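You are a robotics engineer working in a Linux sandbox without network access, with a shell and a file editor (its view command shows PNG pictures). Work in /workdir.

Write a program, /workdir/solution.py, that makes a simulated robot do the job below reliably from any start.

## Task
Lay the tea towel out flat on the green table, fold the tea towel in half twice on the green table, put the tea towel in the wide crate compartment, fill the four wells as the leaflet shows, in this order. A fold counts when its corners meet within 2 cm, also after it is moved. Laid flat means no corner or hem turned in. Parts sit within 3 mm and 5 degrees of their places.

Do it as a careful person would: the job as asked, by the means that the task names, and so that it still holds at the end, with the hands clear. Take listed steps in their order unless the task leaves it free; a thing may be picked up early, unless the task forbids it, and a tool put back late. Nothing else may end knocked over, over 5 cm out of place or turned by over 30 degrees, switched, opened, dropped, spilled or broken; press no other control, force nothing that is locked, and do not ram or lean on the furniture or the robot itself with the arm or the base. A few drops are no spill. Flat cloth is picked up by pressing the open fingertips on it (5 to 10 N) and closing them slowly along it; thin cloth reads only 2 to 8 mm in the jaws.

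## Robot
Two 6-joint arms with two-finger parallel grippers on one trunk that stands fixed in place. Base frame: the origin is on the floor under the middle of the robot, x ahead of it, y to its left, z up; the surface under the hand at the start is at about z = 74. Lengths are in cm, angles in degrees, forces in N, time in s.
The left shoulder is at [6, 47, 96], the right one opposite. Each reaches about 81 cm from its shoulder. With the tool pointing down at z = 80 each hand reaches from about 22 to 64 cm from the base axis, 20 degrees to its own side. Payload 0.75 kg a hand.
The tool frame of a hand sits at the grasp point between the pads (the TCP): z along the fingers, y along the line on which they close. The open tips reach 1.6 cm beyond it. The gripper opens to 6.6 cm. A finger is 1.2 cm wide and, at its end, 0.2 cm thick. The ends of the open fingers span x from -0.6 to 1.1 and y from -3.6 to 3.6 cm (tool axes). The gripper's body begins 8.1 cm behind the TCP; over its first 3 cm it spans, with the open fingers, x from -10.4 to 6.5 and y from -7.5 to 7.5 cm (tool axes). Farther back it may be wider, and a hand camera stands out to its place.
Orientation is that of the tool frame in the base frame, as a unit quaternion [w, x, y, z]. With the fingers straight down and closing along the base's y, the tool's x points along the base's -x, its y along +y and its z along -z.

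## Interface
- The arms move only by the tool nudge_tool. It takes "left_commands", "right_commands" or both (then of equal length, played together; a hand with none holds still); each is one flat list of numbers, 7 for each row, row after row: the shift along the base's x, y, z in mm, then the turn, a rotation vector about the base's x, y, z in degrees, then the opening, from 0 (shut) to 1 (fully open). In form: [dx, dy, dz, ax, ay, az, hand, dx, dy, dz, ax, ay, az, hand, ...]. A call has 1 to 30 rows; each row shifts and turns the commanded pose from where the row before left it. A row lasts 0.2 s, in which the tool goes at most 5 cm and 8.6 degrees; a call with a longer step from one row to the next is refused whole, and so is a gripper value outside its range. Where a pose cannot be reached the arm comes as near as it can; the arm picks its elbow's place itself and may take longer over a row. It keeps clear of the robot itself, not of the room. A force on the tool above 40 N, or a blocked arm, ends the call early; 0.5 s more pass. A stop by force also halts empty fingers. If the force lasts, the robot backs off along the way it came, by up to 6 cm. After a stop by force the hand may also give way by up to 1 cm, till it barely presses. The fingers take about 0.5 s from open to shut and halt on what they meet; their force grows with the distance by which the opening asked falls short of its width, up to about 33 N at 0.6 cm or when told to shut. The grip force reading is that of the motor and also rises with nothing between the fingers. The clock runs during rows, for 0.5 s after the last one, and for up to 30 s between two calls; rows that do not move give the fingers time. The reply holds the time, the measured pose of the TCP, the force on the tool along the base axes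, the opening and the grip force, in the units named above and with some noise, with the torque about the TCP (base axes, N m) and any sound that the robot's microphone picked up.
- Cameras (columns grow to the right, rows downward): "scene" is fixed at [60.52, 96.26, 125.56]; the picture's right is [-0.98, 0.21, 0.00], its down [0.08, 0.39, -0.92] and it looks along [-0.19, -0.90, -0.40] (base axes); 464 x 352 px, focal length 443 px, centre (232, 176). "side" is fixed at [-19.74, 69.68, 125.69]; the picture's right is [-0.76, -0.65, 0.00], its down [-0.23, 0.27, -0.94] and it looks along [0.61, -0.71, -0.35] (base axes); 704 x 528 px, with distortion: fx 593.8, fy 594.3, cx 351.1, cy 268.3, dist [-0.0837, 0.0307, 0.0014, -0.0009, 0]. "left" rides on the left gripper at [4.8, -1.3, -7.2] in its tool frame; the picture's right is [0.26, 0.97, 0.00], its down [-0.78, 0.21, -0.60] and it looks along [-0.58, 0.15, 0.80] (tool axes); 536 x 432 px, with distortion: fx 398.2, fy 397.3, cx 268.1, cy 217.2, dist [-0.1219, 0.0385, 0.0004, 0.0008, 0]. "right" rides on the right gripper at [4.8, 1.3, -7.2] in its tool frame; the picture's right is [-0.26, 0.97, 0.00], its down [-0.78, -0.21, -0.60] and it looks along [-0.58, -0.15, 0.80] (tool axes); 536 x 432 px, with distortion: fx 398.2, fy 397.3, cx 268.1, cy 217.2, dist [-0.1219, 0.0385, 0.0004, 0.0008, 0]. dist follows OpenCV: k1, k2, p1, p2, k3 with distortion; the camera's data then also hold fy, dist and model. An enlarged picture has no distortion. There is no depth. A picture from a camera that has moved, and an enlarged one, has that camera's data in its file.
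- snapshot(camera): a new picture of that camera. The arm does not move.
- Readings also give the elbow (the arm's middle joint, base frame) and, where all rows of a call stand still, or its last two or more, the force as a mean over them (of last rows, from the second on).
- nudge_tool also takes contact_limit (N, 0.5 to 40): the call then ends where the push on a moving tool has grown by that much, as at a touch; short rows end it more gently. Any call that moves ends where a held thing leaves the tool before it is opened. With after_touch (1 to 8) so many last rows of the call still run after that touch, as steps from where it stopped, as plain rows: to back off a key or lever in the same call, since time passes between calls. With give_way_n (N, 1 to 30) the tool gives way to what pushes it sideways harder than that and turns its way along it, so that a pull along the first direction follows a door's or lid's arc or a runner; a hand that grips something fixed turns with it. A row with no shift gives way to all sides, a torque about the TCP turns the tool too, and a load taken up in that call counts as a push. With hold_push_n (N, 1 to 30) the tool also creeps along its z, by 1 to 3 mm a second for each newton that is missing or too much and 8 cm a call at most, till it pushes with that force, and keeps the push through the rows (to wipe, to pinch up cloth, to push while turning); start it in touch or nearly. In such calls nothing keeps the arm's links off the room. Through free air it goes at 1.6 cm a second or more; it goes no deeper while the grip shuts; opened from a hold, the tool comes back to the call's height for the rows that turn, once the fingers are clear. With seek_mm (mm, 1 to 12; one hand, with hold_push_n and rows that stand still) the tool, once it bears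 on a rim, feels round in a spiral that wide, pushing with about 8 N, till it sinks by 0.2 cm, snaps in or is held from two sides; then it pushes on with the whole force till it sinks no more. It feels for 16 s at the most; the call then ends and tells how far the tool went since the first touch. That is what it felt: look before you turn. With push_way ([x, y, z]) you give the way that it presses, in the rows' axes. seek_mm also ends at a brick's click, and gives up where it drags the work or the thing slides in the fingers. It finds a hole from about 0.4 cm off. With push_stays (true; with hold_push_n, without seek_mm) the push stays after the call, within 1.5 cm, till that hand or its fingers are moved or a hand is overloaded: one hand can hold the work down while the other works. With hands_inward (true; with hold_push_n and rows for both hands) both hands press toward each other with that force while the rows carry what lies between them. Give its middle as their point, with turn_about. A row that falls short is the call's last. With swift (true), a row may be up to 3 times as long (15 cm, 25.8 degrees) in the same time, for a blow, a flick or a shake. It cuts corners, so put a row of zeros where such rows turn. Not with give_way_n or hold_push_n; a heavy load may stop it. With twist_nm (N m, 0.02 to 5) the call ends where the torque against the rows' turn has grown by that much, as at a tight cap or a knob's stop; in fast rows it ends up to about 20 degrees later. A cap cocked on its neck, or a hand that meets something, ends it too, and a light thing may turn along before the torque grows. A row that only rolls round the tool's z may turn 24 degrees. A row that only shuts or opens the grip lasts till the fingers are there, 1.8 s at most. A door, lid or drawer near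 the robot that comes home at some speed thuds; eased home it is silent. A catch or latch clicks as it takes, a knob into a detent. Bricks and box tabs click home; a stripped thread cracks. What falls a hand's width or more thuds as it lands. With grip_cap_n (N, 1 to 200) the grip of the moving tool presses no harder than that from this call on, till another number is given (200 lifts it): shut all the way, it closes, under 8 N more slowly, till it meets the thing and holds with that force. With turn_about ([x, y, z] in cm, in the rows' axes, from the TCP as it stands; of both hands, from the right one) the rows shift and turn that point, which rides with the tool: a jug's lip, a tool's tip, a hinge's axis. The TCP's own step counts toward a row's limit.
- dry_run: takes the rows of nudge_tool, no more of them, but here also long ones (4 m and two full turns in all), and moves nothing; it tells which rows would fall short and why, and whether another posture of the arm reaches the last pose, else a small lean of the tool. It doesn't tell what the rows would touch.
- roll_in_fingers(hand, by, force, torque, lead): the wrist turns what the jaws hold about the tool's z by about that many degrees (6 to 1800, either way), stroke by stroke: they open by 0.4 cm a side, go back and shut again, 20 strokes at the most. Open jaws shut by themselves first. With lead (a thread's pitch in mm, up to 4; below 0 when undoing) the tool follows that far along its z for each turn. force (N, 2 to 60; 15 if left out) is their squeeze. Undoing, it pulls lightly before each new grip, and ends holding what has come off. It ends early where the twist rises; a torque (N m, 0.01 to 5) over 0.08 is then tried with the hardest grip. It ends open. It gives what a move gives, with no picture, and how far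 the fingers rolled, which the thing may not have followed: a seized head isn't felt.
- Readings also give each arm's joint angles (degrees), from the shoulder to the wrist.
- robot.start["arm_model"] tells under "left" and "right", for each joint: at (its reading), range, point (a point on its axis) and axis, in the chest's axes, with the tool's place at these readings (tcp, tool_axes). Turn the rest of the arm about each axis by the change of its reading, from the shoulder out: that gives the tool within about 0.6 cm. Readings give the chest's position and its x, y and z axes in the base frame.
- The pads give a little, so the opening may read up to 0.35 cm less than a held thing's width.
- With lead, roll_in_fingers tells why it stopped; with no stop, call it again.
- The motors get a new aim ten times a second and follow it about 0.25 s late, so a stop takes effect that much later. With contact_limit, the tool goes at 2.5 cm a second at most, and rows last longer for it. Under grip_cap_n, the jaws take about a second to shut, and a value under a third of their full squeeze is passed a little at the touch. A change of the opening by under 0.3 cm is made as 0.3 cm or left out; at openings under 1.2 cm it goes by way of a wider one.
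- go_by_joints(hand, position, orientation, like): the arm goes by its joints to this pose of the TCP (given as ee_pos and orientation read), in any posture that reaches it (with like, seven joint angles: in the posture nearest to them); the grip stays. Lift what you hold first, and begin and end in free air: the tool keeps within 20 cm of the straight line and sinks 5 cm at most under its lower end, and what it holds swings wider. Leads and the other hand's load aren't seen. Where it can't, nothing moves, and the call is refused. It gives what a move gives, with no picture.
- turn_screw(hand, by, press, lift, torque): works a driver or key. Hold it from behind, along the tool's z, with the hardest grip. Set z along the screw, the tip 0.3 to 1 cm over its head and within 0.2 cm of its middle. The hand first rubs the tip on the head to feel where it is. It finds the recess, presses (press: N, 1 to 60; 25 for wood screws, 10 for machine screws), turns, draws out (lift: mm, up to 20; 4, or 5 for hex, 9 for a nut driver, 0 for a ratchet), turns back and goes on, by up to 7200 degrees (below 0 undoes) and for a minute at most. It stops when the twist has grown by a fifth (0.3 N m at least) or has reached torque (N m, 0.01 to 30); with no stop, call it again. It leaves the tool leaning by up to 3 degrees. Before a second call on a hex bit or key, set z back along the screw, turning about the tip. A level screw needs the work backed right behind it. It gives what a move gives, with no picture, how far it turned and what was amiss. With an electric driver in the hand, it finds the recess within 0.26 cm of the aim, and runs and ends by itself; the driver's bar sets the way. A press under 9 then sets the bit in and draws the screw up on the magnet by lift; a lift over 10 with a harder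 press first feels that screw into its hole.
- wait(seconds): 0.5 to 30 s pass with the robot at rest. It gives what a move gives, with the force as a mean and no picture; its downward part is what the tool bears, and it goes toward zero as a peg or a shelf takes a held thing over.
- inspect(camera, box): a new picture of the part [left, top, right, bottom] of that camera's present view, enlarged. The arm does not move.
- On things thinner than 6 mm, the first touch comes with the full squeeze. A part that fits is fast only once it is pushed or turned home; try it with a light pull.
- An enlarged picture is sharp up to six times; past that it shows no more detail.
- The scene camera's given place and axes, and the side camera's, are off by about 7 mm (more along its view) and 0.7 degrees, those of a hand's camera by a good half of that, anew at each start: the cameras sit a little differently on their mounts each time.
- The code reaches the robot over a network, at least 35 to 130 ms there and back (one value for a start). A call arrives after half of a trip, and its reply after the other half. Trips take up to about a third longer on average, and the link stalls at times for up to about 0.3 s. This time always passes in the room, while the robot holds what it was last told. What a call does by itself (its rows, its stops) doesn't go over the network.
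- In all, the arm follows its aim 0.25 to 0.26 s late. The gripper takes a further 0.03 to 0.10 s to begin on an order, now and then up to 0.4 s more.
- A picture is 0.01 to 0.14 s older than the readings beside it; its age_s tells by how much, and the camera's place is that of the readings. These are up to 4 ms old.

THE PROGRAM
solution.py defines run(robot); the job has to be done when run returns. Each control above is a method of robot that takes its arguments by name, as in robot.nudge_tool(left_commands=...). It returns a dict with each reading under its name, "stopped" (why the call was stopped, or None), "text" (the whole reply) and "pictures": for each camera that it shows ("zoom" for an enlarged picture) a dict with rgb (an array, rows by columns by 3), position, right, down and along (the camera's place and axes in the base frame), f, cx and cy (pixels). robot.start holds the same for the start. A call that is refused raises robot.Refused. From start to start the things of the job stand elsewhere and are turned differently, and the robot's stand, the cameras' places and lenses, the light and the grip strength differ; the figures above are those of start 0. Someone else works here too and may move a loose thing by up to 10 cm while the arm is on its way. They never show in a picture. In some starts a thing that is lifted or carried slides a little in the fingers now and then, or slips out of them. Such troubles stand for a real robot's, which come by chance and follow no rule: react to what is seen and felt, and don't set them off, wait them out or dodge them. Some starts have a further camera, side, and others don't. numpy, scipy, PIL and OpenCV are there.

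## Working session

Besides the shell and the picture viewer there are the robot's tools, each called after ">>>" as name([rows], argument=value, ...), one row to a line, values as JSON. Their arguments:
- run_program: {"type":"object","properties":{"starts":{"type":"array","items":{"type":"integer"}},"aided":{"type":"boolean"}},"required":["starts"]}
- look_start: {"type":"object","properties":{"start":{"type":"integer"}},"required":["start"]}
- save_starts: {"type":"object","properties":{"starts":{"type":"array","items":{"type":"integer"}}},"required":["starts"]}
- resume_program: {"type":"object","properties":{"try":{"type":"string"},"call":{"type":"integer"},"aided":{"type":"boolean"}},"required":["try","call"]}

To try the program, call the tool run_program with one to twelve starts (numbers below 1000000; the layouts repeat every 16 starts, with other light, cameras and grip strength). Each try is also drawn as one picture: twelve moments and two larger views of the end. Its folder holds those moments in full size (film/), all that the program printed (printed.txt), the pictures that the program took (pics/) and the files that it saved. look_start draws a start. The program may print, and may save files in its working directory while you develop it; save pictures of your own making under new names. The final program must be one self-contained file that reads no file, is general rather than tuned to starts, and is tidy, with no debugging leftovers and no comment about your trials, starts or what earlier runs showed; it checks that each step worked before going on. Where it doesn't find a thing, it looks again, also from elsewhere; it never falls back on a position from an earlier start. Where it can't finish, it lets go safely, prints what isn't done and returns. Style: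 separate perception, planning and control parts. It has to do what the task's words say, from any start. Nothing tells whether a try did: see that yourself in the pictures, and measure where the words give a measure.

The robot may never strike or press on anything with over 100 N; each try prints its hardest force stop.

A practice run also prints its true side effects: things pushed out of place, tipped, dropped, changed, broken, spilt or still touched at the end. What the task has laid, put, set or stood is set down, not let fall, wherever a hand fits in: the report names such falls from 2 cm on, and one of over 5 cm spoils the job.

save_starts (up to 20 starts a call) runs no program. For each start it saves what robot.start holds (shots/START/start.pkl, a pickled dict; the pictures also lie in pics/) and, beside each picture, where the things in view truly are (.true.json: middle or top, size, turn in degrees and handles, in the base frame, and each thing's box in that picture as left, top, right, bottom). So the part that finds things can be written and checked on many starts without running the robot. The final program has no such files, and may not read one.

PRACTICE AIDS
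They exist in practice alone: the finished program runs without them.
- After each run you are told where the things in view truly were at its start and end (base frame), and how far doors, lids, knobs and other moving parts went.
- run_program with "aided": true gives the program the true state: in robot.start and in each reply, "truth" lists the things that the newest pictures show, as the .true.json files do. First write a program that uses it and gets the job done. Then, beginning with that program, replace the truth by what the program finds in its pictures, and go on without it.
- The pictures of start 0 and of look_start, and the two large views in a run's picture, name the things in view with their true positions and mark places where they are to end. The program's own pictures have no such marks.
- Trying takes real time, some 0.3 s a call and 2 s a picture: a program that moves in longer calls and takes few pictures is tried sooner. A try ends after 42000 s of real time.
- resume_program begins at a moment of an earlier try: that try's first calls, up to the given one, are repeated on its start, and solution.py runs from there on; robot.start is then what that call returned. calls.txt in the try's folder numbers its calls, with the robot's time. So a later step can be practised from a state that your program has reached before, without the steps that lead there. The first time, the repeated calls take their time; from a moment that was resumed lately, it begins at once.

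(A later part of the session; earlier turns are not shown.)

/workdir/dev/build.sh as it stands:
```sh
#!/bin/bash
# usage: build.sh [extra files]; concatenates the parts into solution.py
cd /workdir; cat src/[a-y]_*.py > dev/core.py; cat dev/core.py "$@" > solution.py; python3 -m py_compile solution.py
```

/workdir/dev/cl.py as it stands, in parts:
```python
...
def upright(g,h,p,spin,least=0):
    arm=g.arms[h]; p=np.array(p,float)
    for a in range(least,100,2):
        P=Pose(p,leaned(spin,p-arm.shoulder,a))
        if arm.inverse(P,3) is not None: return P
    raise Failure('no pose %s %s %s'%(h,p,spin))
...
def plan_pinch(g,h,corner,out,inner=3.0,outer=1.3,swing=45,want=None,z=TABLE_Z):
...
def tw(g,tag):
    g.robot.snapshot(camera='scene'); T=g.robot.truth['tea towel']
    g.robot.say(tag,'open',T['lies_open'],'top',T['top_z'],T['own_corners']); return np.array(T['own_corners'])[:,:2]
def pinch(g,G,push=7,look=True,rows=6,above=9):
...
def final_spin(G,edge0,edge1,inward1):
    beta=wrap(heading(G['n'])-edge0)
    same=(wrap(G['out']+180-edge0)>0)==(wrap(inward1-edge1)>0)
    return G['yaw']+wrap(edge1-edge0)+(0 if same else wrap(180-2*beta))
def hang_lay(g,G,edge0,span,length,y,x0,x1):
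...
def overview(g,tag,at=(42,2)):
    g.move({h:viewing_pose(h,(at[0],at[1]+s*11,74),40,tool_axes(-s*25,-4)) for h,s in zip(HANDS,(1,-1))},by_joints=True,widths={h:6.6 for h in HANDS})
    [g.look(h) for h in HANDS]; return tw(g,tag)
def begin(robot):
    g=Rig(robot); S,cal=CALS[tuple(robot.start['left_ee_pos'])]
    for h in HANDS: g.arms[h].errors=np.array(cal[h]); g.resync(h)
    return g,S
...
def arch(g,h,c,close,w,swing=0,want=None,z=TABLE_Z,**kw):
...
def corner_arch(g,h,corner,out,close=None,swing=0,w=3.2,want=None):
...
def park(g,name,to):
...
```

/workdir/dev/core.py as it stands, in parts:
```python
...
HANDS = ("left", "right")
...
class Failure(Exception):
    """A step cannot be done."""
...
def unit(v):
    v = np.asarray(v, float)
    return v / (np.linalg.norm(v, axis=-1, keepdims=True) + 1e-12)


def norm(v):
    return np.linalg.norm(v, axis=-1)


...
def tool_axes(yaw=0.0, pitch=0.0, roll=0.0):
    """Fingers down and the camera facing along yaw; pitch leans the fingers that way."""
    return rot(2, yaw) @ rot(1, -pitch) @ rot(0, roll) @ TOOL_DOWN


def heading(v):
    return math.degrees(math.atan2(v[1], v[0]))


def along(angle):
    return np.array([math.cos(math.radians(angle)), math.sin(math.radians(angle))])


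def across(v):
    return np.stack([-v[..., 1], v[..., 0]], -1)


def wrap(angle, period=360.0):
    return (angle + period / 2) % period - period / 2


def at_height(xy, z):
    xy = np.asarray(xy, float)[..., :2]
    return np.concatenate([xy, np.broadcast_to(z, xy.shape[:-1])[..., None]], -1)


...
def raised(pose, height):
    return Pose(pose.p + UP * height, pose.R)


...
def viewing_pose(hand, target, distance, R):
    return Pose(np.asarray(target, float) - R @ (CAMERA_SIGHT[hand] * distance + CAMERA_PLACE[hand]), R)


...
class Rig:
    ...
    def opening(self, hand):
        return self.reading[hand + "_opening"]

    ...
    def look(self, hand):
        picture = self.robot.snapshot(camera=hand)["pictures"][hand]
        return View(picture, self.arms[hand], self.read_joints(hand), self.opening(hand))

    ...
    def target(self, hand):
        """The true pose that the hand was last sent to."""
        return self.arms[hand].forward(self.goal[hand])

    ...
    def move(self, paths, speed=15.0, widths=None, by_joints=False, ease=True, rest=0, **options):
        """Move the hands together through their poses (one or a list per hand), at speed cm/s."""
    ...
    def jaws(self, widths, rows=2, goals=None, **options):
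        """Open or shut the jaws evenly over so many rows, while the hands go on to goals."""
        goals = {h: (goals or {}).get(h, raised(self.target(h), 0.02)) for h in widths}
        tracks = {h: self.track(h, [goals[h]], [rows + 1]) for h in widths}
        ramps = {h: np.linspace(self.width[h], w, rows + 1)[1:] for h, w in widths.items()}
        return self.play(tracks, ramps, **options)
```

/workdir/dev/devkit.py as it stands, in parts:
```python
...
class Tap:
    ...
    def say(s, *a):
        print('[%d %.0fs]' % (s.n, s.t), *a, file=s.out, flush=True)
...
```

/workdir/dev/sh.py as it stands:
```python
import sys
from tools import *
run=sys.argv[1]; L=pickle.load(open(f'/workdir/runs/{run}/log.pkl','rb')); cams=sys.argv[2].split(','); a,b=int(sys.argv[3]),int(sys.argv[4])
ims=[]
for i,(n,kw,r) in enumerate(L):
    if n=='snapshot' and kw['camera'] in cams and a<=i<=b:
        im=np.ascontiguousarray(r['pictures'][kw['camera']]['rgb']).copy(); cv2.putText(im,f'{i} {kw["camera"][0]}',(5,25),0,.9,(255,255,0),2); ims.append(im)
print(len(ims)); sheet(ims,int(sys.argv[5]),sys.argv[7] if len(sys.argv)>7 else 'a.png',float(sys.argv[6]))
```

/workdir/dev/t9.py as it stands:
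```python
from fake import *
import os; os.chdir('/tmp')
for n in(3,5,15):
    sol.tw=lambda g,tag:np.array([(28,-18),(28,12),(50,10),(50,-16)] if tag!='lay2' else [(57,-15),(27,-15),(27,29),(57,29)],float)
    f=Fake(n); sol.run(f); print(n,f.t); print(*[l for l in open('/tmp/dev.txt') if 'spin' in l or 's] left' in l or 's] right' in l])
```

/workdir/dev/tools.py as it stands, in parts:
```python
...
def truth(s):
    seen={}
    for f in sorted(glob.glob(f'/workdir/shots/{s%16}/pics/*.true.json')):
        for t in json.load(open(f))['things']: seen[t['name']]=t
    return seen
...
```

View /workdir/view/a.png

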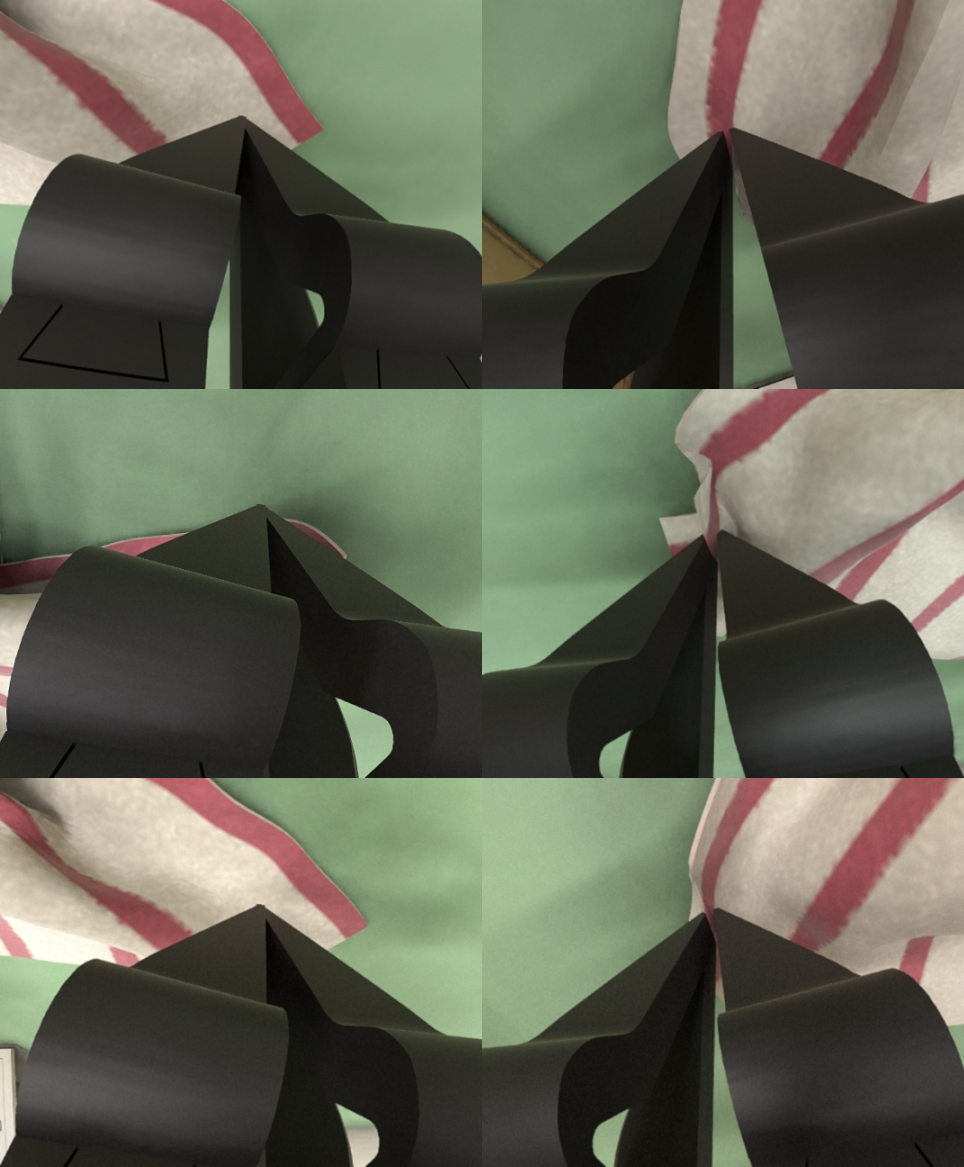

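```bash
cd /workdir; for r in 006_start1 006_start3 006_start5 007_start3 007_start5 007_start15 008_start5; do echo == $r; grep -E "\] (touch|shut|up) " runs/$r/dev.txt | cut -c1-150 | head -24; done; cat dev/e6.py
```

```text
== 006_start1
[7 8s] shut l [51.55  0.24 75.78] err [ 0.27 -0.25  0.69] [-0.5 -1.   0. ] F [-10.7  13.4   2.5] op 0.03 0.3
[7 8s] shut r [ 53.34 -20.69  75.41] err [0.41 0.01 0.51] [-0.2 -0.6 -0.2] F [-8.3 -5.4  5.8] op 0.19 30.8
[8 10s] up l [51.37  0.4  77.51] err [ 0.08 -0.09  0.23] [-0.1 -0.5  0.1] F [ 10.9 -11.1  -3.9] op 0.0 0.2
[8 10s] up r [ 53.03 -20.4   77.16] err [0.11 0.31 0.06] [-0.3 -0.3  0.1] F [ 3.9  1.1 -4.6] op 0.19 30.6
== 006_start3
[7 9s] shut l [54.87 11.5  75.68] err [ 0.48 -0.01  0.74] [-0.8 -0.6  0.3] F [-8.2  8.3  7.6] op 0.18 24.6
[7 9s] shut r [48.25 -9.11 75.69] err [0.54 0.05 0.79] [ 0.6 -0.7 -0.2] F [-8.7 -8.6  8.1] op 0.18 24.7
[8 11s] up l [54.44 11.03 77.27] err [ 0.06 -0.48  0.13] [-0.7 -0.4 -0.3] F [ 13.7 -10.8  -5.4] op 0.18 24.6
[8 11s] up r [47.89 -9.04 77.26] err [0.17 0.13 0.16] [ 0.2 -0.3  0.1] F [ 5.3  3.1 -4.2] op 0.18 25.1
[29 42s] shut l [56.75 15.43 75.87] err [0.66 0.47 0.92] [-0.2 -1.1  0.5] F [ 9.8 -4.   2.1] op 0.52 2.4
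[29 42s] shut r [30.85 15.4  75.97] err [-0.43  0.69  0.86] [ 0.8 -0.3  0.6] F [ 4.4 15.7 -1.4] op 0.18 25.1
[30 44s] up l [55.65 15.27 76.44] err [-0.45  0.31 -0.7 ] [ 0.7  0.9 -0.1] F [ 3.2 -1.5 -4.8] op 0.16 24.8
[30 44s] up r [31.25 14.85 77.25] err [-0.02  0.15 -0.06] [ 0.3 -0.1  0.2] F [ 5.9 16.2 -5.1] op 0.18 24.5
[50 73s] shut l [53.75 18.32 75.73] err [ 0.44 -0.04  0.83] [-0.2 -0.9  0.2] F [ 5.1 -1.6 -0.3] op 0.18 24.6
[50 73s] shut r [54.39 -9.97 75.76] err [ 0.51 -0.39  0.78] [ 0.1 -0.5 -0.2] F [14.2  7.7  1.3] op 0.22 24.4
[51 74s] up l [53.14 18.46 76.79] err [-0.17  0.1  -0.31] [0.4 0.1 0. ] F [ 7.2 -4.4 -5.2] op 0.18 24.9
[51 74s] up r [ 53.37 -10.08  76.3 ] err [-0.52 -0.51 -0.88] [-1.4  1.4  0.3] F [ 2.   0.6 -5. ] op 0.22 24.6
[68 104s] shut l [43.56 11.24 75.66] err [ 0.49 -0.11  0.76] [-0.6 -0.7  0.3] F [-5.9  8.7  8.1] op 0.62 2.9
[68 104s] shut r [ 29.74 -30.33 104.54] err [-0.26 -0.33 -0.46] [-0.   1.1  0.5] F [2.9 3.2 1.7] op 6.6 0.2
[69 105s] up l [42.87 10.95 77.01] err [-0.21 -0.4  -0.09] [-0.1  0.2 -0.3] F [ 2.6 -2.2 -4.8] op 0.22 25.2
[69 105s] up r [ 29.69 -30.36 104.54] err [-0.31 -0.36 -0.46] [-0.   1.1  0.5] F [3.  3.6 1.5] op 6.6 0.1
[87 131s] shut l [ 29.94  29.95 105.02] err [-0.06 -0.05  0.02] [ 0.1  0.4 -0.4] F [ 3.1 -4.   1.2] op 6.6 0.0
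[87 131s] shut r [42.81 -1.46 76.02] err [0.79 0.11 1.12] [ 0.8 -0.8 -0.4] F [ -7.1 -11.    8.5] op 0.68 9.0
[88 132s] up l [ 29.94  29.95 105.02] err [-0.06 -0.05  0.02] [ 0.1  0.4 -0.4] F [ 3.  -3.2  1.1] op 6.6 0.2
[88 132s] up r [42.16 -1.41 76.93] err [ 0.13  0.16 -0.17] [-0.1  0.1 -0.1] F [ 2.5  2.2 -4.3] op 0.48 4.3
== 006_start5
[7 10s] shut l [59.5  18.22 76.02] err [1.03 0.8  1.04] [-0.5 -1.4  0.7] F [1.5 1.8 9.9] op 0.53 3.6
[7 10s] shut r [51.48 -2.87 76.05] err [0.77 0.13 1.  ] [ 1.  -1.1 -0.1] F [-10.2 -12.5   5.8] op 0.48 3.7
[8 11s] up l [58.28 17.48 76.87] err [-0.19  0.07 -0.31] [ 0.4  0.  -0.3] F [11.6 -6.3 -5.7] op 0.15 22.3
[8 11s] up r [51.03 -2.62 77.65] err [0.31 0.38 0.41] [ 0.6 -0.8  0.1] F [10.  10.2 -4.2] op 0.2 21.4
[28 41s] shut l [58.46 15.94 76.01] err [0.79 0.26 1.03] [-0.6 -1.3  0.6] F [15.7 -7.3  2.4] op 0.26 4.4
[28 41s] shut r [34.98 15.46 75.94] err [-0.26  0.65  0.83] [ 1.2 -0.7  0.4] F [ 5.8 15.4 -1. ] op 0.22 21.5
[29 42s] up l [57.51 15.76 76.75] err [-0.17  0.07 -0.43] [0.3 0.5 0.1] F [14.1 -6.9 -5.3] op 0.26 4.2
[29 42s] up r [35.22 14.76 76.99] err [-0.02 -0.05 -0.32] [-0.1 -0.2 -0.1] F [ 7.6 16.  -5.7] op 0.22 21.9
[48 71s] shut l [53.12 29.   75.86] err [0.85 0.32 0.96] [-0.4 -1.7  0.1] F [ 9.1 -1.   4. ] op 0.0 17.1
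[48 71s] shut r [49.41  2.54 76.1 ] err [ 1.01 -0.24  1.  ] [ 0.7 -1.5 -0.7] F [ -7.3 -12.4   7.9] op 0.4 3.2
[49 72s] up l [52.18 28.81 76.85] err [-0.09  0.13 -0.25] [ 0.2 -0.1 -0.3] F [10.7 -2.7 -4.9] op 0.0 17.1
[49 72s] up r [48.09  2.62 76.8 ] err [-0.31 -0.16 -0.49] [-0.6  0.2  0.2] F [ 4.5  5.3 -2.9] op 0.13 21.8
[65 97s] shut l [50.49 28.41 75.82] err [0.91 0.54 0.92] [-0.3 -1.4  0.8] F [-6.6  5.3 13.3] op 0.24 22.0
[65 97s] shut r [ 30.04 -30.18 104.77] err [ 0.04 -0.18 -0.23] [-0.3 -0.2 -0.2] F [3.3 3.1 1.8] op 6.58 0.0
[66 98s] up l [49.82 27.85 77.02] err [ 0.23 -0.02 -0.08] [ 0.2 -0.3 -0. ] F [ 4.5 -2.2 -4.7] op 0.24 22.0
[66 98s] up r [ 30.01 -30.2  104.72] err [ 0.01 -0.2  -0.28] [-0.4 -0.1 -0.2] F [2.5 3.2 0.8] op 6.58 0.0
[83 122s] shut l [ 29.88  30.11 104.79] err [-0.12  0.11 -0.21] [ 0.2 -0.  -0.3] F [ 3.2 -3.5  2. ] op 6.6 0.0
[83 122s] shut r [43.15  6.53 76.32] err [ 0.72 -0.05  1.21] [ 0.6 -1.  -0.4] F [ -6.2 -14.8   9.5] op 0.29 22.0
[84 123s] up l [ 29.9   30.1  104.84] err [-0.1   0.1  -0.16] [ 0.1 -0.2 -0.3] F [ 4.  -4.5  1.8] op 6.6 0.1
[84 123s] up r [42.32  6.41 76.93] err [-0.11 -0.17 -0.38] [-0.4  0.   0.1] F [ 9.2 17.6 -5.7] op 0.29 22.1
== 007_start3
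[4 7s] touch l [55.58 13.51 75.63] err [0.29 0.05 0.29] [ 0.  -0.4  0.2] F [-7.   6.   4.7] op 4.3 0.1
[4 7s] touch r [ 47.48 -11.09  75.7 ] err [0.32 0.15 0.4 ] [ 0.4 -0.5 -0.3] F [-8.  -6.8  4.4] op 4.28 0.1
[5 15s] shut l [55.95 13.05 75.71] err [ 0.66 -0.41  0.4 ] [-0.9 -1.4  0.3] F [-9.2  5.6  9.6] op 0.0 12.7
[5 15s] shut r [ 47.88 -10.67  75.7 ] err [0.72 0.58 0.43] [ 1.2 -1.1 -0.4] F [-5.1 -2.8  9.3] op 0.2 23.3
[6 16s] up l [55.44 13.52 77.22] err [ 0.15  0.06 -0.89] [ 0.2 -0.3  0.2] F [ 4.3 -4.8 -4.7] op 0.0 12.9
[6 16s] up r [ 47.56 -10.94  77.61] err [ 0.4   0.31 -0.46] [ 0.5 -0.3 -0.3] F [ 7.9  7.  -5.2] op 0.18 23.5
[23 41s] touch l [51.84  9.89 98.62] err [-0.16  0.14 -0.38] [ 0.4  0.9 -0.1] F [-3.7  1.9  0.9] op 0.0 12.7
[23 41s] touch r [ 37.51 -11.07  75.99] err [0.25 0.19 0.69] [ 0.3 -0.3 -0.3] F [-5.7 -6.2 10.3] op 4.34 0.6
[24 45s] shut l [51.84  9.89 98.62] err [-0.16  0.14 -0.38] [ 0.4  0.9 -0.1] F [-2.6  2.2  1.1] op 0.0 12.9
[24 45s] shut r [ 37.85 -10.81  75.95] err [0.59 0.44 0.68] [ 0.9 -0.9 -0.6] F [-0.9 -1.5  9.3] op 0.0 18.8
[25 46s] up l [51.84  9.89 98.62] err [-0.16  0.14 -0.38] [ 0.4  0.9 -0.1] F [-2.4  1.9  1. ] op 0.0 13.1
[25 46s] up r [ 37.53 -11.14  78.03] err [ 0.26  0.11 -0.04] [ 0.1 -0.1 -0.6] F [ 2.1  3.1 -5.6] op 0.0 18.5
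== 007_start5
[3 6s] touch l [59.71 19.36 75.98] err [0.23 0.05 0.6 ] [-0.2 -0.4 -0. ] F [-2.9  1.4  7.8] op 4.29 0.0
[3 6s] touch r [51.71 -4.47 76.02] err [0.15 0.18 0.57] [ 0.2 -0.6  0. ] F [-3.5 -5.   7.9] op 3.7 0.1
[4 10s] shut l [59.9  19.14 76.01] err [ 0.43 -0.17  0.66] [-0.6 -1.1 -0.3] F [-3.6  2.1  9.5] op 0.15 19.1
[4 10s] shut r [51.71 -4.04 76.04] err [0.15 0.61 0.62] [ 0.8 -1.3  0.3] F [-5.9 -6.   9.5] op 0.88 18.1
[5 12s] up l [59.38 19.37 77.57] err [-0.09  0.06 -0.58] [ 0.1  0.3 -0.2] F [ 0.1 -1.6 -5.6] op 0.15 19.9
[5 12s] up r [51.04 -4.63 77.17] err [-0.52  0.02 -1.04] [-0.9  0.7  0.5] F [ 3.   4.6 -3.9] op 0.26 4.1
[22 35s] touch l [52.08  9.77 98.79] err [ 0.08  0.02 -0.21] [0.3 0.  0.1] F [ 0.  -0.4  0.8] op 0.15 19.2
[22 35s] touch r [28.51 10.77 75.93] err [0.02 0.21 0.52] [ 0.4 -0.1  0. ] F [ -5.9 -16.    5.7] op 4.07 0.0
[23 39s] shut l [52.06  9.79 98.73] err [ 0.06  0.04 -0.27] [0.3 0.1 0.1] F [-0.6  0.6  1.4] op 0.15 19.3
[23 39s] shut r [28.89 11.28 75.92] err [0.4  0.72 0.53] [ 1.7 -0.8 -0.1] F [ -4.7 -11.9   9.7] op 0.2 22.1
[24 40s] up l [52.06  9.79 98.73] err [ 0.06  0.04 -0.27] [0.3 0.1 0.2] F [-1.3 -0.2  0.7] op 0.15 20.1
[24 40s] up r [28.5  10.59 77.18] err [ 0.02  0.02 -1.  ] [-0.3 -0.1 -0. ] F [ 1.1  2.3 -3.9] op 0.2 22.0
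== 007_start15
[4 7s] touch l [57.47  7.69 75.9 ] err [ 0.2  -0.28  0.42] [-0.4 -0.4  0.4] F [-11.9   9.8   3.1] op 4.3 0.1
[4 7s] touch r [ 48.44 -16.53  75.66] err [0.14 0.08 0.36] [ 0.3 -0.1 -0.1] F [-3.  -1.8  8. ] op 4.28 0.2
[5 16s] shut l [58.01  6.88 75.68] err [ 0.74 -1.09  0.22] [-1.8 -2.5 -0.2] F [-8.6  8.3 10.2] op 0.17 32.0
[5 16s] shut r [ 48.5  -16.34  75.66] err [0.2  0.27 0.39] [ 0.7 -0.1 -0.6] F [-2.8 -1.6 11. ] op 0.17 30.8
[6 18s] up l [57.36  7.45 76.94] err [ 0.09 -0.52 -1.31] [-0.5 -1.  -0.2] F [ 15.3 -13.   -3.7] op 0.17 31.7
[6 18s] up r [ 48.18 -16.71  77.62] err [-0.11 -0.1  -0.45] [-0.3  0.6 -0.4] F [ 8.8  5.6 -4.5] op 0.15 30.8
[23 41s] touch l [52.03 10.27 98.29] err [ 0.03  0.52 -0.71] [0.6 1.3 0.4] F [-4.8  3.  -0.3] op 0.17 32.0
[23 41s] touch r [28.82  9.07 75.71] err [-0.2   0.02  0.33] [0.2 0.2 0.2] F [-3.4 -9.4  7.4] op 4.26 0.1
[24 44s] shut l [52.05 10.25 98.35] err [ 0.05  0.5  -0.65] [0.6 1.2 0.4] F [-4.6  2.5 -0.7] op 0.17 31.7
[24 44s] shut r [29.28  9.41 75.75] err [0.26 0.36 0.4 ] [ 1.1 -0.5  0.1] F [ 5.9  9.7 10. ] op 0.0 23.4
[25 46s] up l [52.05 10.25 98.35] err [ 0.05  0.5  -0.65] [0.6 1.2 0.4] F [-4.3  2.6 -0.1] op 0.17 32.0
[25 46s] up r [29.13  9.19 77.87] err [ 0.11  0.15 -0.28] [ 0.6 -0.1  0.1] F [ 6.8 15.3 -4.1] op 0.0 23.4
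== 008_start5
[5 67s] touch l [55.88 28.02 75.81] err [ 0.2  -0.11  1.01] [ 0.  -0.5 -0.6] F [-8.7  2.6 14.7] op 4.29 0.1
[5 67s] touch r [ 57.39 -15.77  76.09] err [ 0.31 -0.1   0.98] [ 0.   0.  -0.3] F [ 1.7  0.4 13.8] op 4.18 0.0
[15 79s] up l [55.47 27.87 76.88] err [-0.2  -0.25 -0.22] [ 0.3  0.2 -1. ] F [10.  -4.4 -4.5] op 0.22 21.7
[15 79s] up r [ 57.64 -15.92  77.63] err [ 0.56 -0.26  0.21] [ 0.1 -0.4 -0.7] F [15.3  7.7 -4.5] op 0.0 9.6
[25 89s] touch l [43.13 28.37 75.91] err [-0.27  0.1   0.87] [-0.2  0.6 -0.2] F [-11.6   4.2  25.8] op 4.38 0.6
[25 89s] touch r [ 44.11 -12.1   75.85] err [0.61 0.05 1.05] [ 0.7 -0.7 -0.1] F [-7.6 -4.9 12.1] op 4.03 0.4
[35 97s] up l [43.58 28.08 77.65] err [ 0.18 -0.19  0.32] [-0.1 -0.   0.7] F [-0.3  0.3 -5.5] op 0.0 15.4
[35 97s] up r [ 43.18 -12.15  77.24] err [-0.32 -0.    0.14] [-0.   0.4 -0.2] F [ 8.8  8.5 -5.1] op 0.22 21.8
[45 110s] touch l [43.67 28.06 81.71] err [ 0.27 -0.21  0.56] [-0.2 -0.8  0.4] F [ 1.6  0.1 -3.4] op 4.0 0.2
[45 110s] touch r [ 27.34 -14.36  76.4 ] err [0.   0.05 0.9 ] [ 0.2 -0.4  0.1] F [-12.3 -14.3  31.9] op 4.47 3.3
[52 116s] up l [43.66 28.04 81.72] err [ 0.26 -0.23  0.56] [-0.2 -0.8  0.4] F [ 1.6 -1.6  0.3] op 4.0 0.0
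[52 116s] up r [ 27.07 -14.41  77.15] err [0. 0. 0.] [0. 0. 0.] F [-2.3 -1.2  0.6] op 0.0 15.9
def main(robot):
    g=resumed(robot,5); C=tw(g,'begin')
    study(g,{'left':variant(g,'left',C[3],45,3,4.3),'right':variant(g,'right',C[0],-45,3,4.3,6)}); C=tw(g,'1')
    study(g,{'left':variant(g,'left',C[2]*.5+C[3]*.5,90,3,4.3,6),'right':variant(g,'right',C[0]*.5+C[1]*.5,-90,4.7,4)}); C=tw(g,'2')
    study(g,{'right':variant(g,'right',C[1],-135,3,4.3,20)}); C=tw(g,'3')
    overview(g,'end')
```

```bash
cd /workdir/dev; python3 sh.py 008_start5 left,right 0 40 4 0.62
```

```text
16
```

View /workdir/view/a.png

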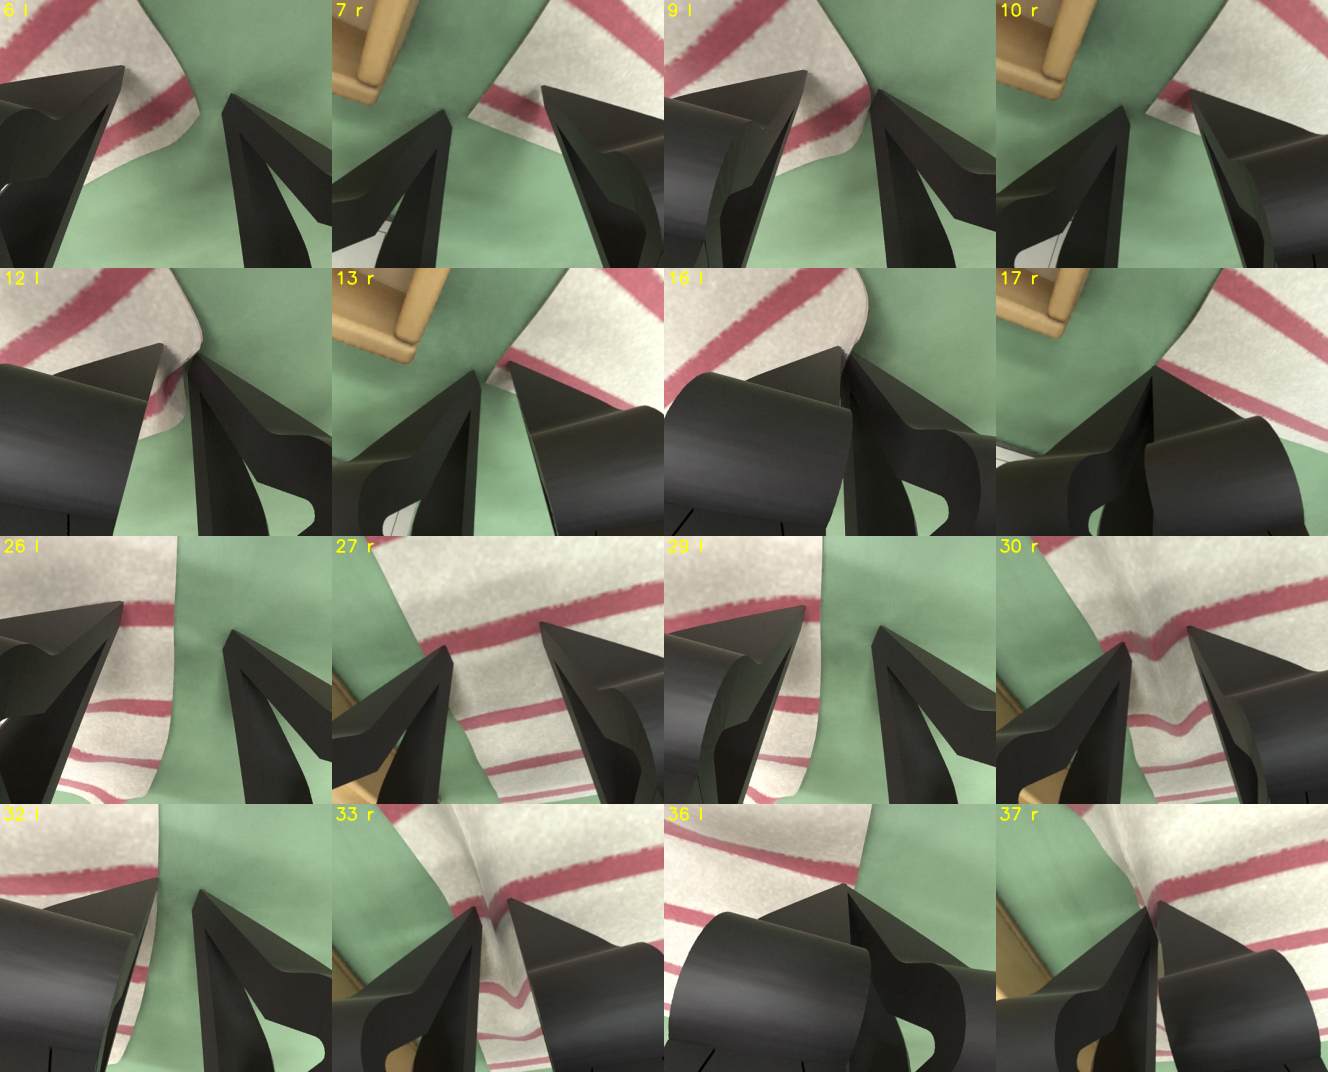

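```bash
cd /workdir; cat > dev/e8.py <<'E'
def sure(g,make,hands):
    G={}; todo=list(hands)
    for k in range(5):
        now={h:make(h,k) for h in todo}; pinch(g,now,look=False); G.update(now)
        g.robot.say('TRY',k,{h:(g.opening(h),now[h]['w'],now[h]['pitch']) for h in now})
        todo=[h for h in todo if g.opening(h)<.08]
        if not todo: return G
        [g.look(h) for h in todo]; tw(g,'retry')
    raise Failure('no grip')
def cpinch(g,h,i,out,k):
    c=np.array(g.robot.truth['tea towel']['own_corners'])[i,:2]
    if k in(1,3): return plan_pinch(g,h,c,out)
    return corner_arch(g,h,c,out,w=(4.6,0,6.2,0,5.4)[k])
def main(robot):
    g,S=begin(robot); s={'left':1,'right':-1}
    for n,to in {3:[('blue matchbox',(62,50)),('wax melt bar',(56,50))],5:[('blue matchbox',(62,38)),('wax melt bar',(48,50))],2:[],15:[('blue matchbox',(64,41)),('wax melt bar',(64,33)),('small oil bottle',(48,42))]}[S]:
        park(g,n,to)
        if S==15 and 'bottle' in n:
            tw(g,'parked')
            if norm(np.array(robot.truth[n]['centre'][:2])-to)>4: park(g,n,to)
    outs={3:(65,-105),5:(62,-108),15:(62,-100)}[S]
    G=sure(g,lambda h,k:cpinch(g,h,2 if h=='left' else 3,outs[h=='right'],k),HANDS)
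    edge0={'left':outs[0]-135,'right':outs[1]+135}; y=-3; span=24; x0=29; top=120
    spin={h:final_spin(G[h],edge0[h],-90*s[h],-135*s[h]) for h in G}; robot.say('spin',spin)
    now={h:g.target(h).p for h in G}; mid=(now['left']+now['right'])/2; d=now['left']-now['right']; a0=heading(d); half=min(norm(d[:2])/2,span/2); path={h:[] for h in G}
    for t in np.linspace(0,1,11)[1:]:
        c=at_height(mid[:2]+(np.array([x0,y])-mid[:2])*t**2,mid[2]+(top-mid[2])*min(1,t*1.3))
        for h in G: path[h].append(upright(g,h,c+np.r_[along(a0+wrap(90-a0)*t)*(half+(span/2-half)*t)*s[h],0],G[h]['yaw']+(spin[h]-G[h]['yaw'])*t))
    g.move(path,speed=15,rest=4,by_joints=True); tw(g,'hang')
    g.move({h:[upright(g,h,[x0+24*t,y+s[h]*span/2,top-21*t],spin[h]) for t in np.linspace(0,1,6)[1:]] for h in G},speed=12,by_joints=True)
    g.jaws({'right':6.6})
    g.move({'right':[raised(upright(g,'right',[52,-26,101],spin['right']),0),viewing_pose('right',(30,4,74),34,tool_axes(70,12))]},by_joints=True); g.look('right'); C=tw(g,'let go')
    e=heading(C[0]-C[1]); R=sure(g,lambda h,k:cpinch(g,h,1,e+225,k),['right'])['right']
    y=7; span=39; x0=60; x1=28.5
    G2={'left':dict(G['left'],yaw=spin['left'],n=along(heading(G['left']['n'])+spin['left']-G['left']['yaw']),out=45),'right':R}
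    if G2['left']['n']@along(45)<0: G2['left']['n']=-G2['left']['n']
    hang_lay(g,G2,{'left':180,'right':e+90},span,29.5,y,x0,x1)
    C=overview(g,'lay2'); robot.say('FLAT CALL',robot.n)
    rounds=[('a',3.2,7,6),('a',4.5,7,6),('a',6.4,7,6),('a',4.5,4,6),('a',4.5,11,6),('a',4.5,7,14),('s',4,7,6),('s',5.5,7,6),('s',4,4,6),('s',4,7,14),('a',3.2,7,14)]
    for k,(kind,w,push,rows) in enumerate(rounds):
        t=(.25,.7,.45)[k%3]; G={}
        for h,a,b in(('left',2,3),('right',1,0)):
            p=C[a]+(C[b]-C[a])*t; n=across(unit(C[b]-C[a]))*s[h]
            G[h]=arch(g,h,p-n*(w/2+1 if kind=='a' else w/2-1.2),heading(n),w)
        pinch(g,G,push=push,rows=rows,look=False,above=5); robot.say('STUDY',kind,w,push,rows,[g.opening(h) for h in G],[G[h]['pitch'] for h in G])
        if k in(2,6,7): [g.look(h) for h in G]
        g.move({h:raised(G[h]['P'],-.1) for h in G},speed=6); g.jaws({h:min(6.6,w+1.5) for h in G},5); g.move({h:raised(g.target(h),4) for h in G},ease=False); C=tw(g,'after')
    overview(g,'end')
E
dev/build.sh dev/devkit.py dev/cals.py dev/model.py dev/cl.py dev/e8.py; cd dev; sed -i "s/if tag!='lay2'/if tag not in('lay2','after')/" t9.py; python3 t9.py 2>&1 | cut -c1-200
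```

```text
3 230.2
[17 36s] spin {'left': np.float64(-45.0), 'right': np.float64(45.0)}
 [27 61s] spin {'left': np.float64(45.0), 'right': np.float64(135.0)}

inch(g,now,look=False); G.update(now)
           ~~~~^^^^^
  File "/workdir/solution.py", line 688, in <lambda>
    e=heading(C[0]-C[1]); R=sure(g,lambda h,k:cpinch(g,h,1,e+225,k),['right'])['right']
                                              ~~~~~~^^^^^^^^^^^^^^^
  File "/workdir/solution.py", line 668, in cpinch
    return corner_arch(g,h,c,out,w=(4.6,0,6.2,0,5.4)[k])
  File "/workdir/solution.py", line 644, in corner_arch
    if best is None: raise Failure('no pinch %s %s'%(h,corner))
                     ^^^^^^^^^^^^^^^^^^^^^^^^^^^^^^^^^^^^^^^^^^
sol.Failure: no pinch right [46.6 19. ]

5 50.0
[17 35s] spin {'left': np.float64(-75.0), 'right': np.float64(90.0)}

15 255.59999999999997
[29 62s] spin {'left': np.float64(-45.0), 'right': np.float64(45.0)}
 [39 87s] spin {'left': np.float64(45.0), 'right': np.float64(120.0)}
```

>>> run_program(starts=[3,5,15], aided=true)

```text
start 3: the program ran to its end; ended at 329 s after 162 calls; force stops 0; side effects: none; picture: runs/010_start3/film.png
truly, at the start (base frame, cm): tea towel middle [43.0, 4.9, 75.8], its own corners [[34.0, 12.2, 74.1], [42.1, 11.3, 74.1], [55.5, 14.3, 74.1], [46.7, -12.0, 74.1]], 29% lying open; green table top [55.0, -4.0, 74.0], turned 90.0 degrees; wide crate compartment top [42.0, -30.5, 74.5], turned -90.0 degrees; candle tin middle [43.8, 35.1, 76.8], turned 0.0 degrees; wax melt bar middle [58.6, 25.3, 77.7], turned -157.0 degrees; blue matchbox middle [29.1, 26.2, 76.8], turned 148.0 degrees; small oil bottle middle [48.1, 42.6, 77.8], turned -111.0 degrees; gift crate middle [42.0, -34.0, 75.8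], turned -90.0 degrees
truly, at the end (base frame, cm): tea towel middle [39.5, 8.5, 74.1], its own corners [[54.5, -14.1, 74.1], [24.9, -14.1, 74.1], [24.7, 30.6, 74.2], [54.9, 30.7, 74.1]], 96% lying open; green table top [55.0, -4.0, 74.0], turned 90.0 degrees; wide crate compartment top [41.9, -30.9, 74.5], turned -90.0 degrees; candle tin middle [43.2, 37.2, 76.8], turned 3.0 degrees; wax melt bar middle [56.6, 49.9, 77.7], turned -177.0 degrees; blue matchbox middle [62.6, 49.8, 76.8], turned -177.0 degrees; small oil bottle middle [48.1, 42.6, 77.8], turned -111.0 degrees; gift crate middle [41.9, -34.4, 75.8], turned -90.0 degrees

start 5: the program ran to its end; ended at 352 s after 169 calls; force stops 0; side effects: none; picture: runs/010_start5/film.png
truly, at the start (base frame, cm): tea towel middle [46.6, 11.8, 75.9], its own corners [[38.0, 18.8, 74.1], [46.6, 19.0, 74.1], [59.8, 20.1, 76.7], [50.5, -5.8, 74.1]], 28% lying open; green table top [54.9, -4.0, 74.0], turned 90.0 degrees; wide crate compartment top [42.0, -30.5, 74.5], turned -90.0 degrees; candle tin middle [59.0, 48.4, 76.8], turned -82.0 degrees; wax melt bar middle [28.0, 35.3, 77.7], turned -161.0 degrees; blue matchbox middle [40.6, 21.9, 76.8], turned -156.0 degrees; small oil bottle middle [34.4, 40.6, 77.8], turned -174.0 degrees
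truly, at the end (base frame, cm): tea towel middle [40.8, 4.6, 74.1], its own corners [[55.9, -18.2, 74.1], [25.9, -17.8, 74.1], [26.2, 26.9, 74.1], [55.7, 27.1, 74.1]], 97% lying open; green table top [54.9, -4.0, 74.0], turned 90.0 degrees; wide crate compartment top [41.8, -33.9, 74.5], turned -89.0 degrees; candle tin middle [59.0, 48.4, 76.8], turned -82.0 degrees; wax melt bar middle [48.0, 50.4, 77.7], turned -177.0 degrees; blue matchbox middle [61.8, 38.3, 76.8], turned 171.0 degrees; small oil bottle middle [34.4, 40.6, 77.8], turned -174.0 degrees; gift crate middle [41.9, -37.4, 75.8], turned -89.0 degrees

start 15: the program ran to its end; ended at 394 s after 167 calls; force stops 0; side effects: none; picture: runs/010_start15/film.png
truly, at the start (base frame, cm): tea towel middle [45.0, -0.8, 76.0], its own corners [[33.0, 2.9, 74.1], [43.7, 3.4, 74.1], [57.9, 8.6, 76.3], [47.9, -17.4, 74.1]], 29% lying open; green table top [54.9, -14.0, 74.0], turned 90.0 degrees; wide crate compartment top [42.0, -40.5, 74.5], turned -90.0 degrees; candle tin middle [54.8, 38.6, 76.8], turned -136.0 degrees; wax melt bar middle [32.0, 26.9, 77.7], turned 94.0 degrees; blue matchbox middle [32.5, 8.1, 76.8], turned -162.0 degrees; small oil bottle middle [50.0, 15.7, 77.8], turned -163.0 degrees; gift crate middle [42.0, -44.0, 75.8], turned -90.0 degrees
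truly, at the end (base frame, cm): tea towel middle [37.7, 7.7, 74.2], its own corners [[54.0, -14.6, 74.1], [25.0, -12.8, 74.1], [22.9, 30.4, 74.1], [46.0, 23.9, 74.1]], 93% lying open; green table top [54.9, -14.0, 74.0], turned 90.0 degrees; candle tin middle [54.8, 38.6, 76.8], turned -136.0 degrees; wax melt bar middle [63.1, 32.9, 77.7], turned 167.0 degrees; blue matchbox middle [63.9, 41.0, 76.8], turned 174.0 degrees; small oil bottle middle [48.0, 41.9, 77.8], turned -131.0 degrees
```

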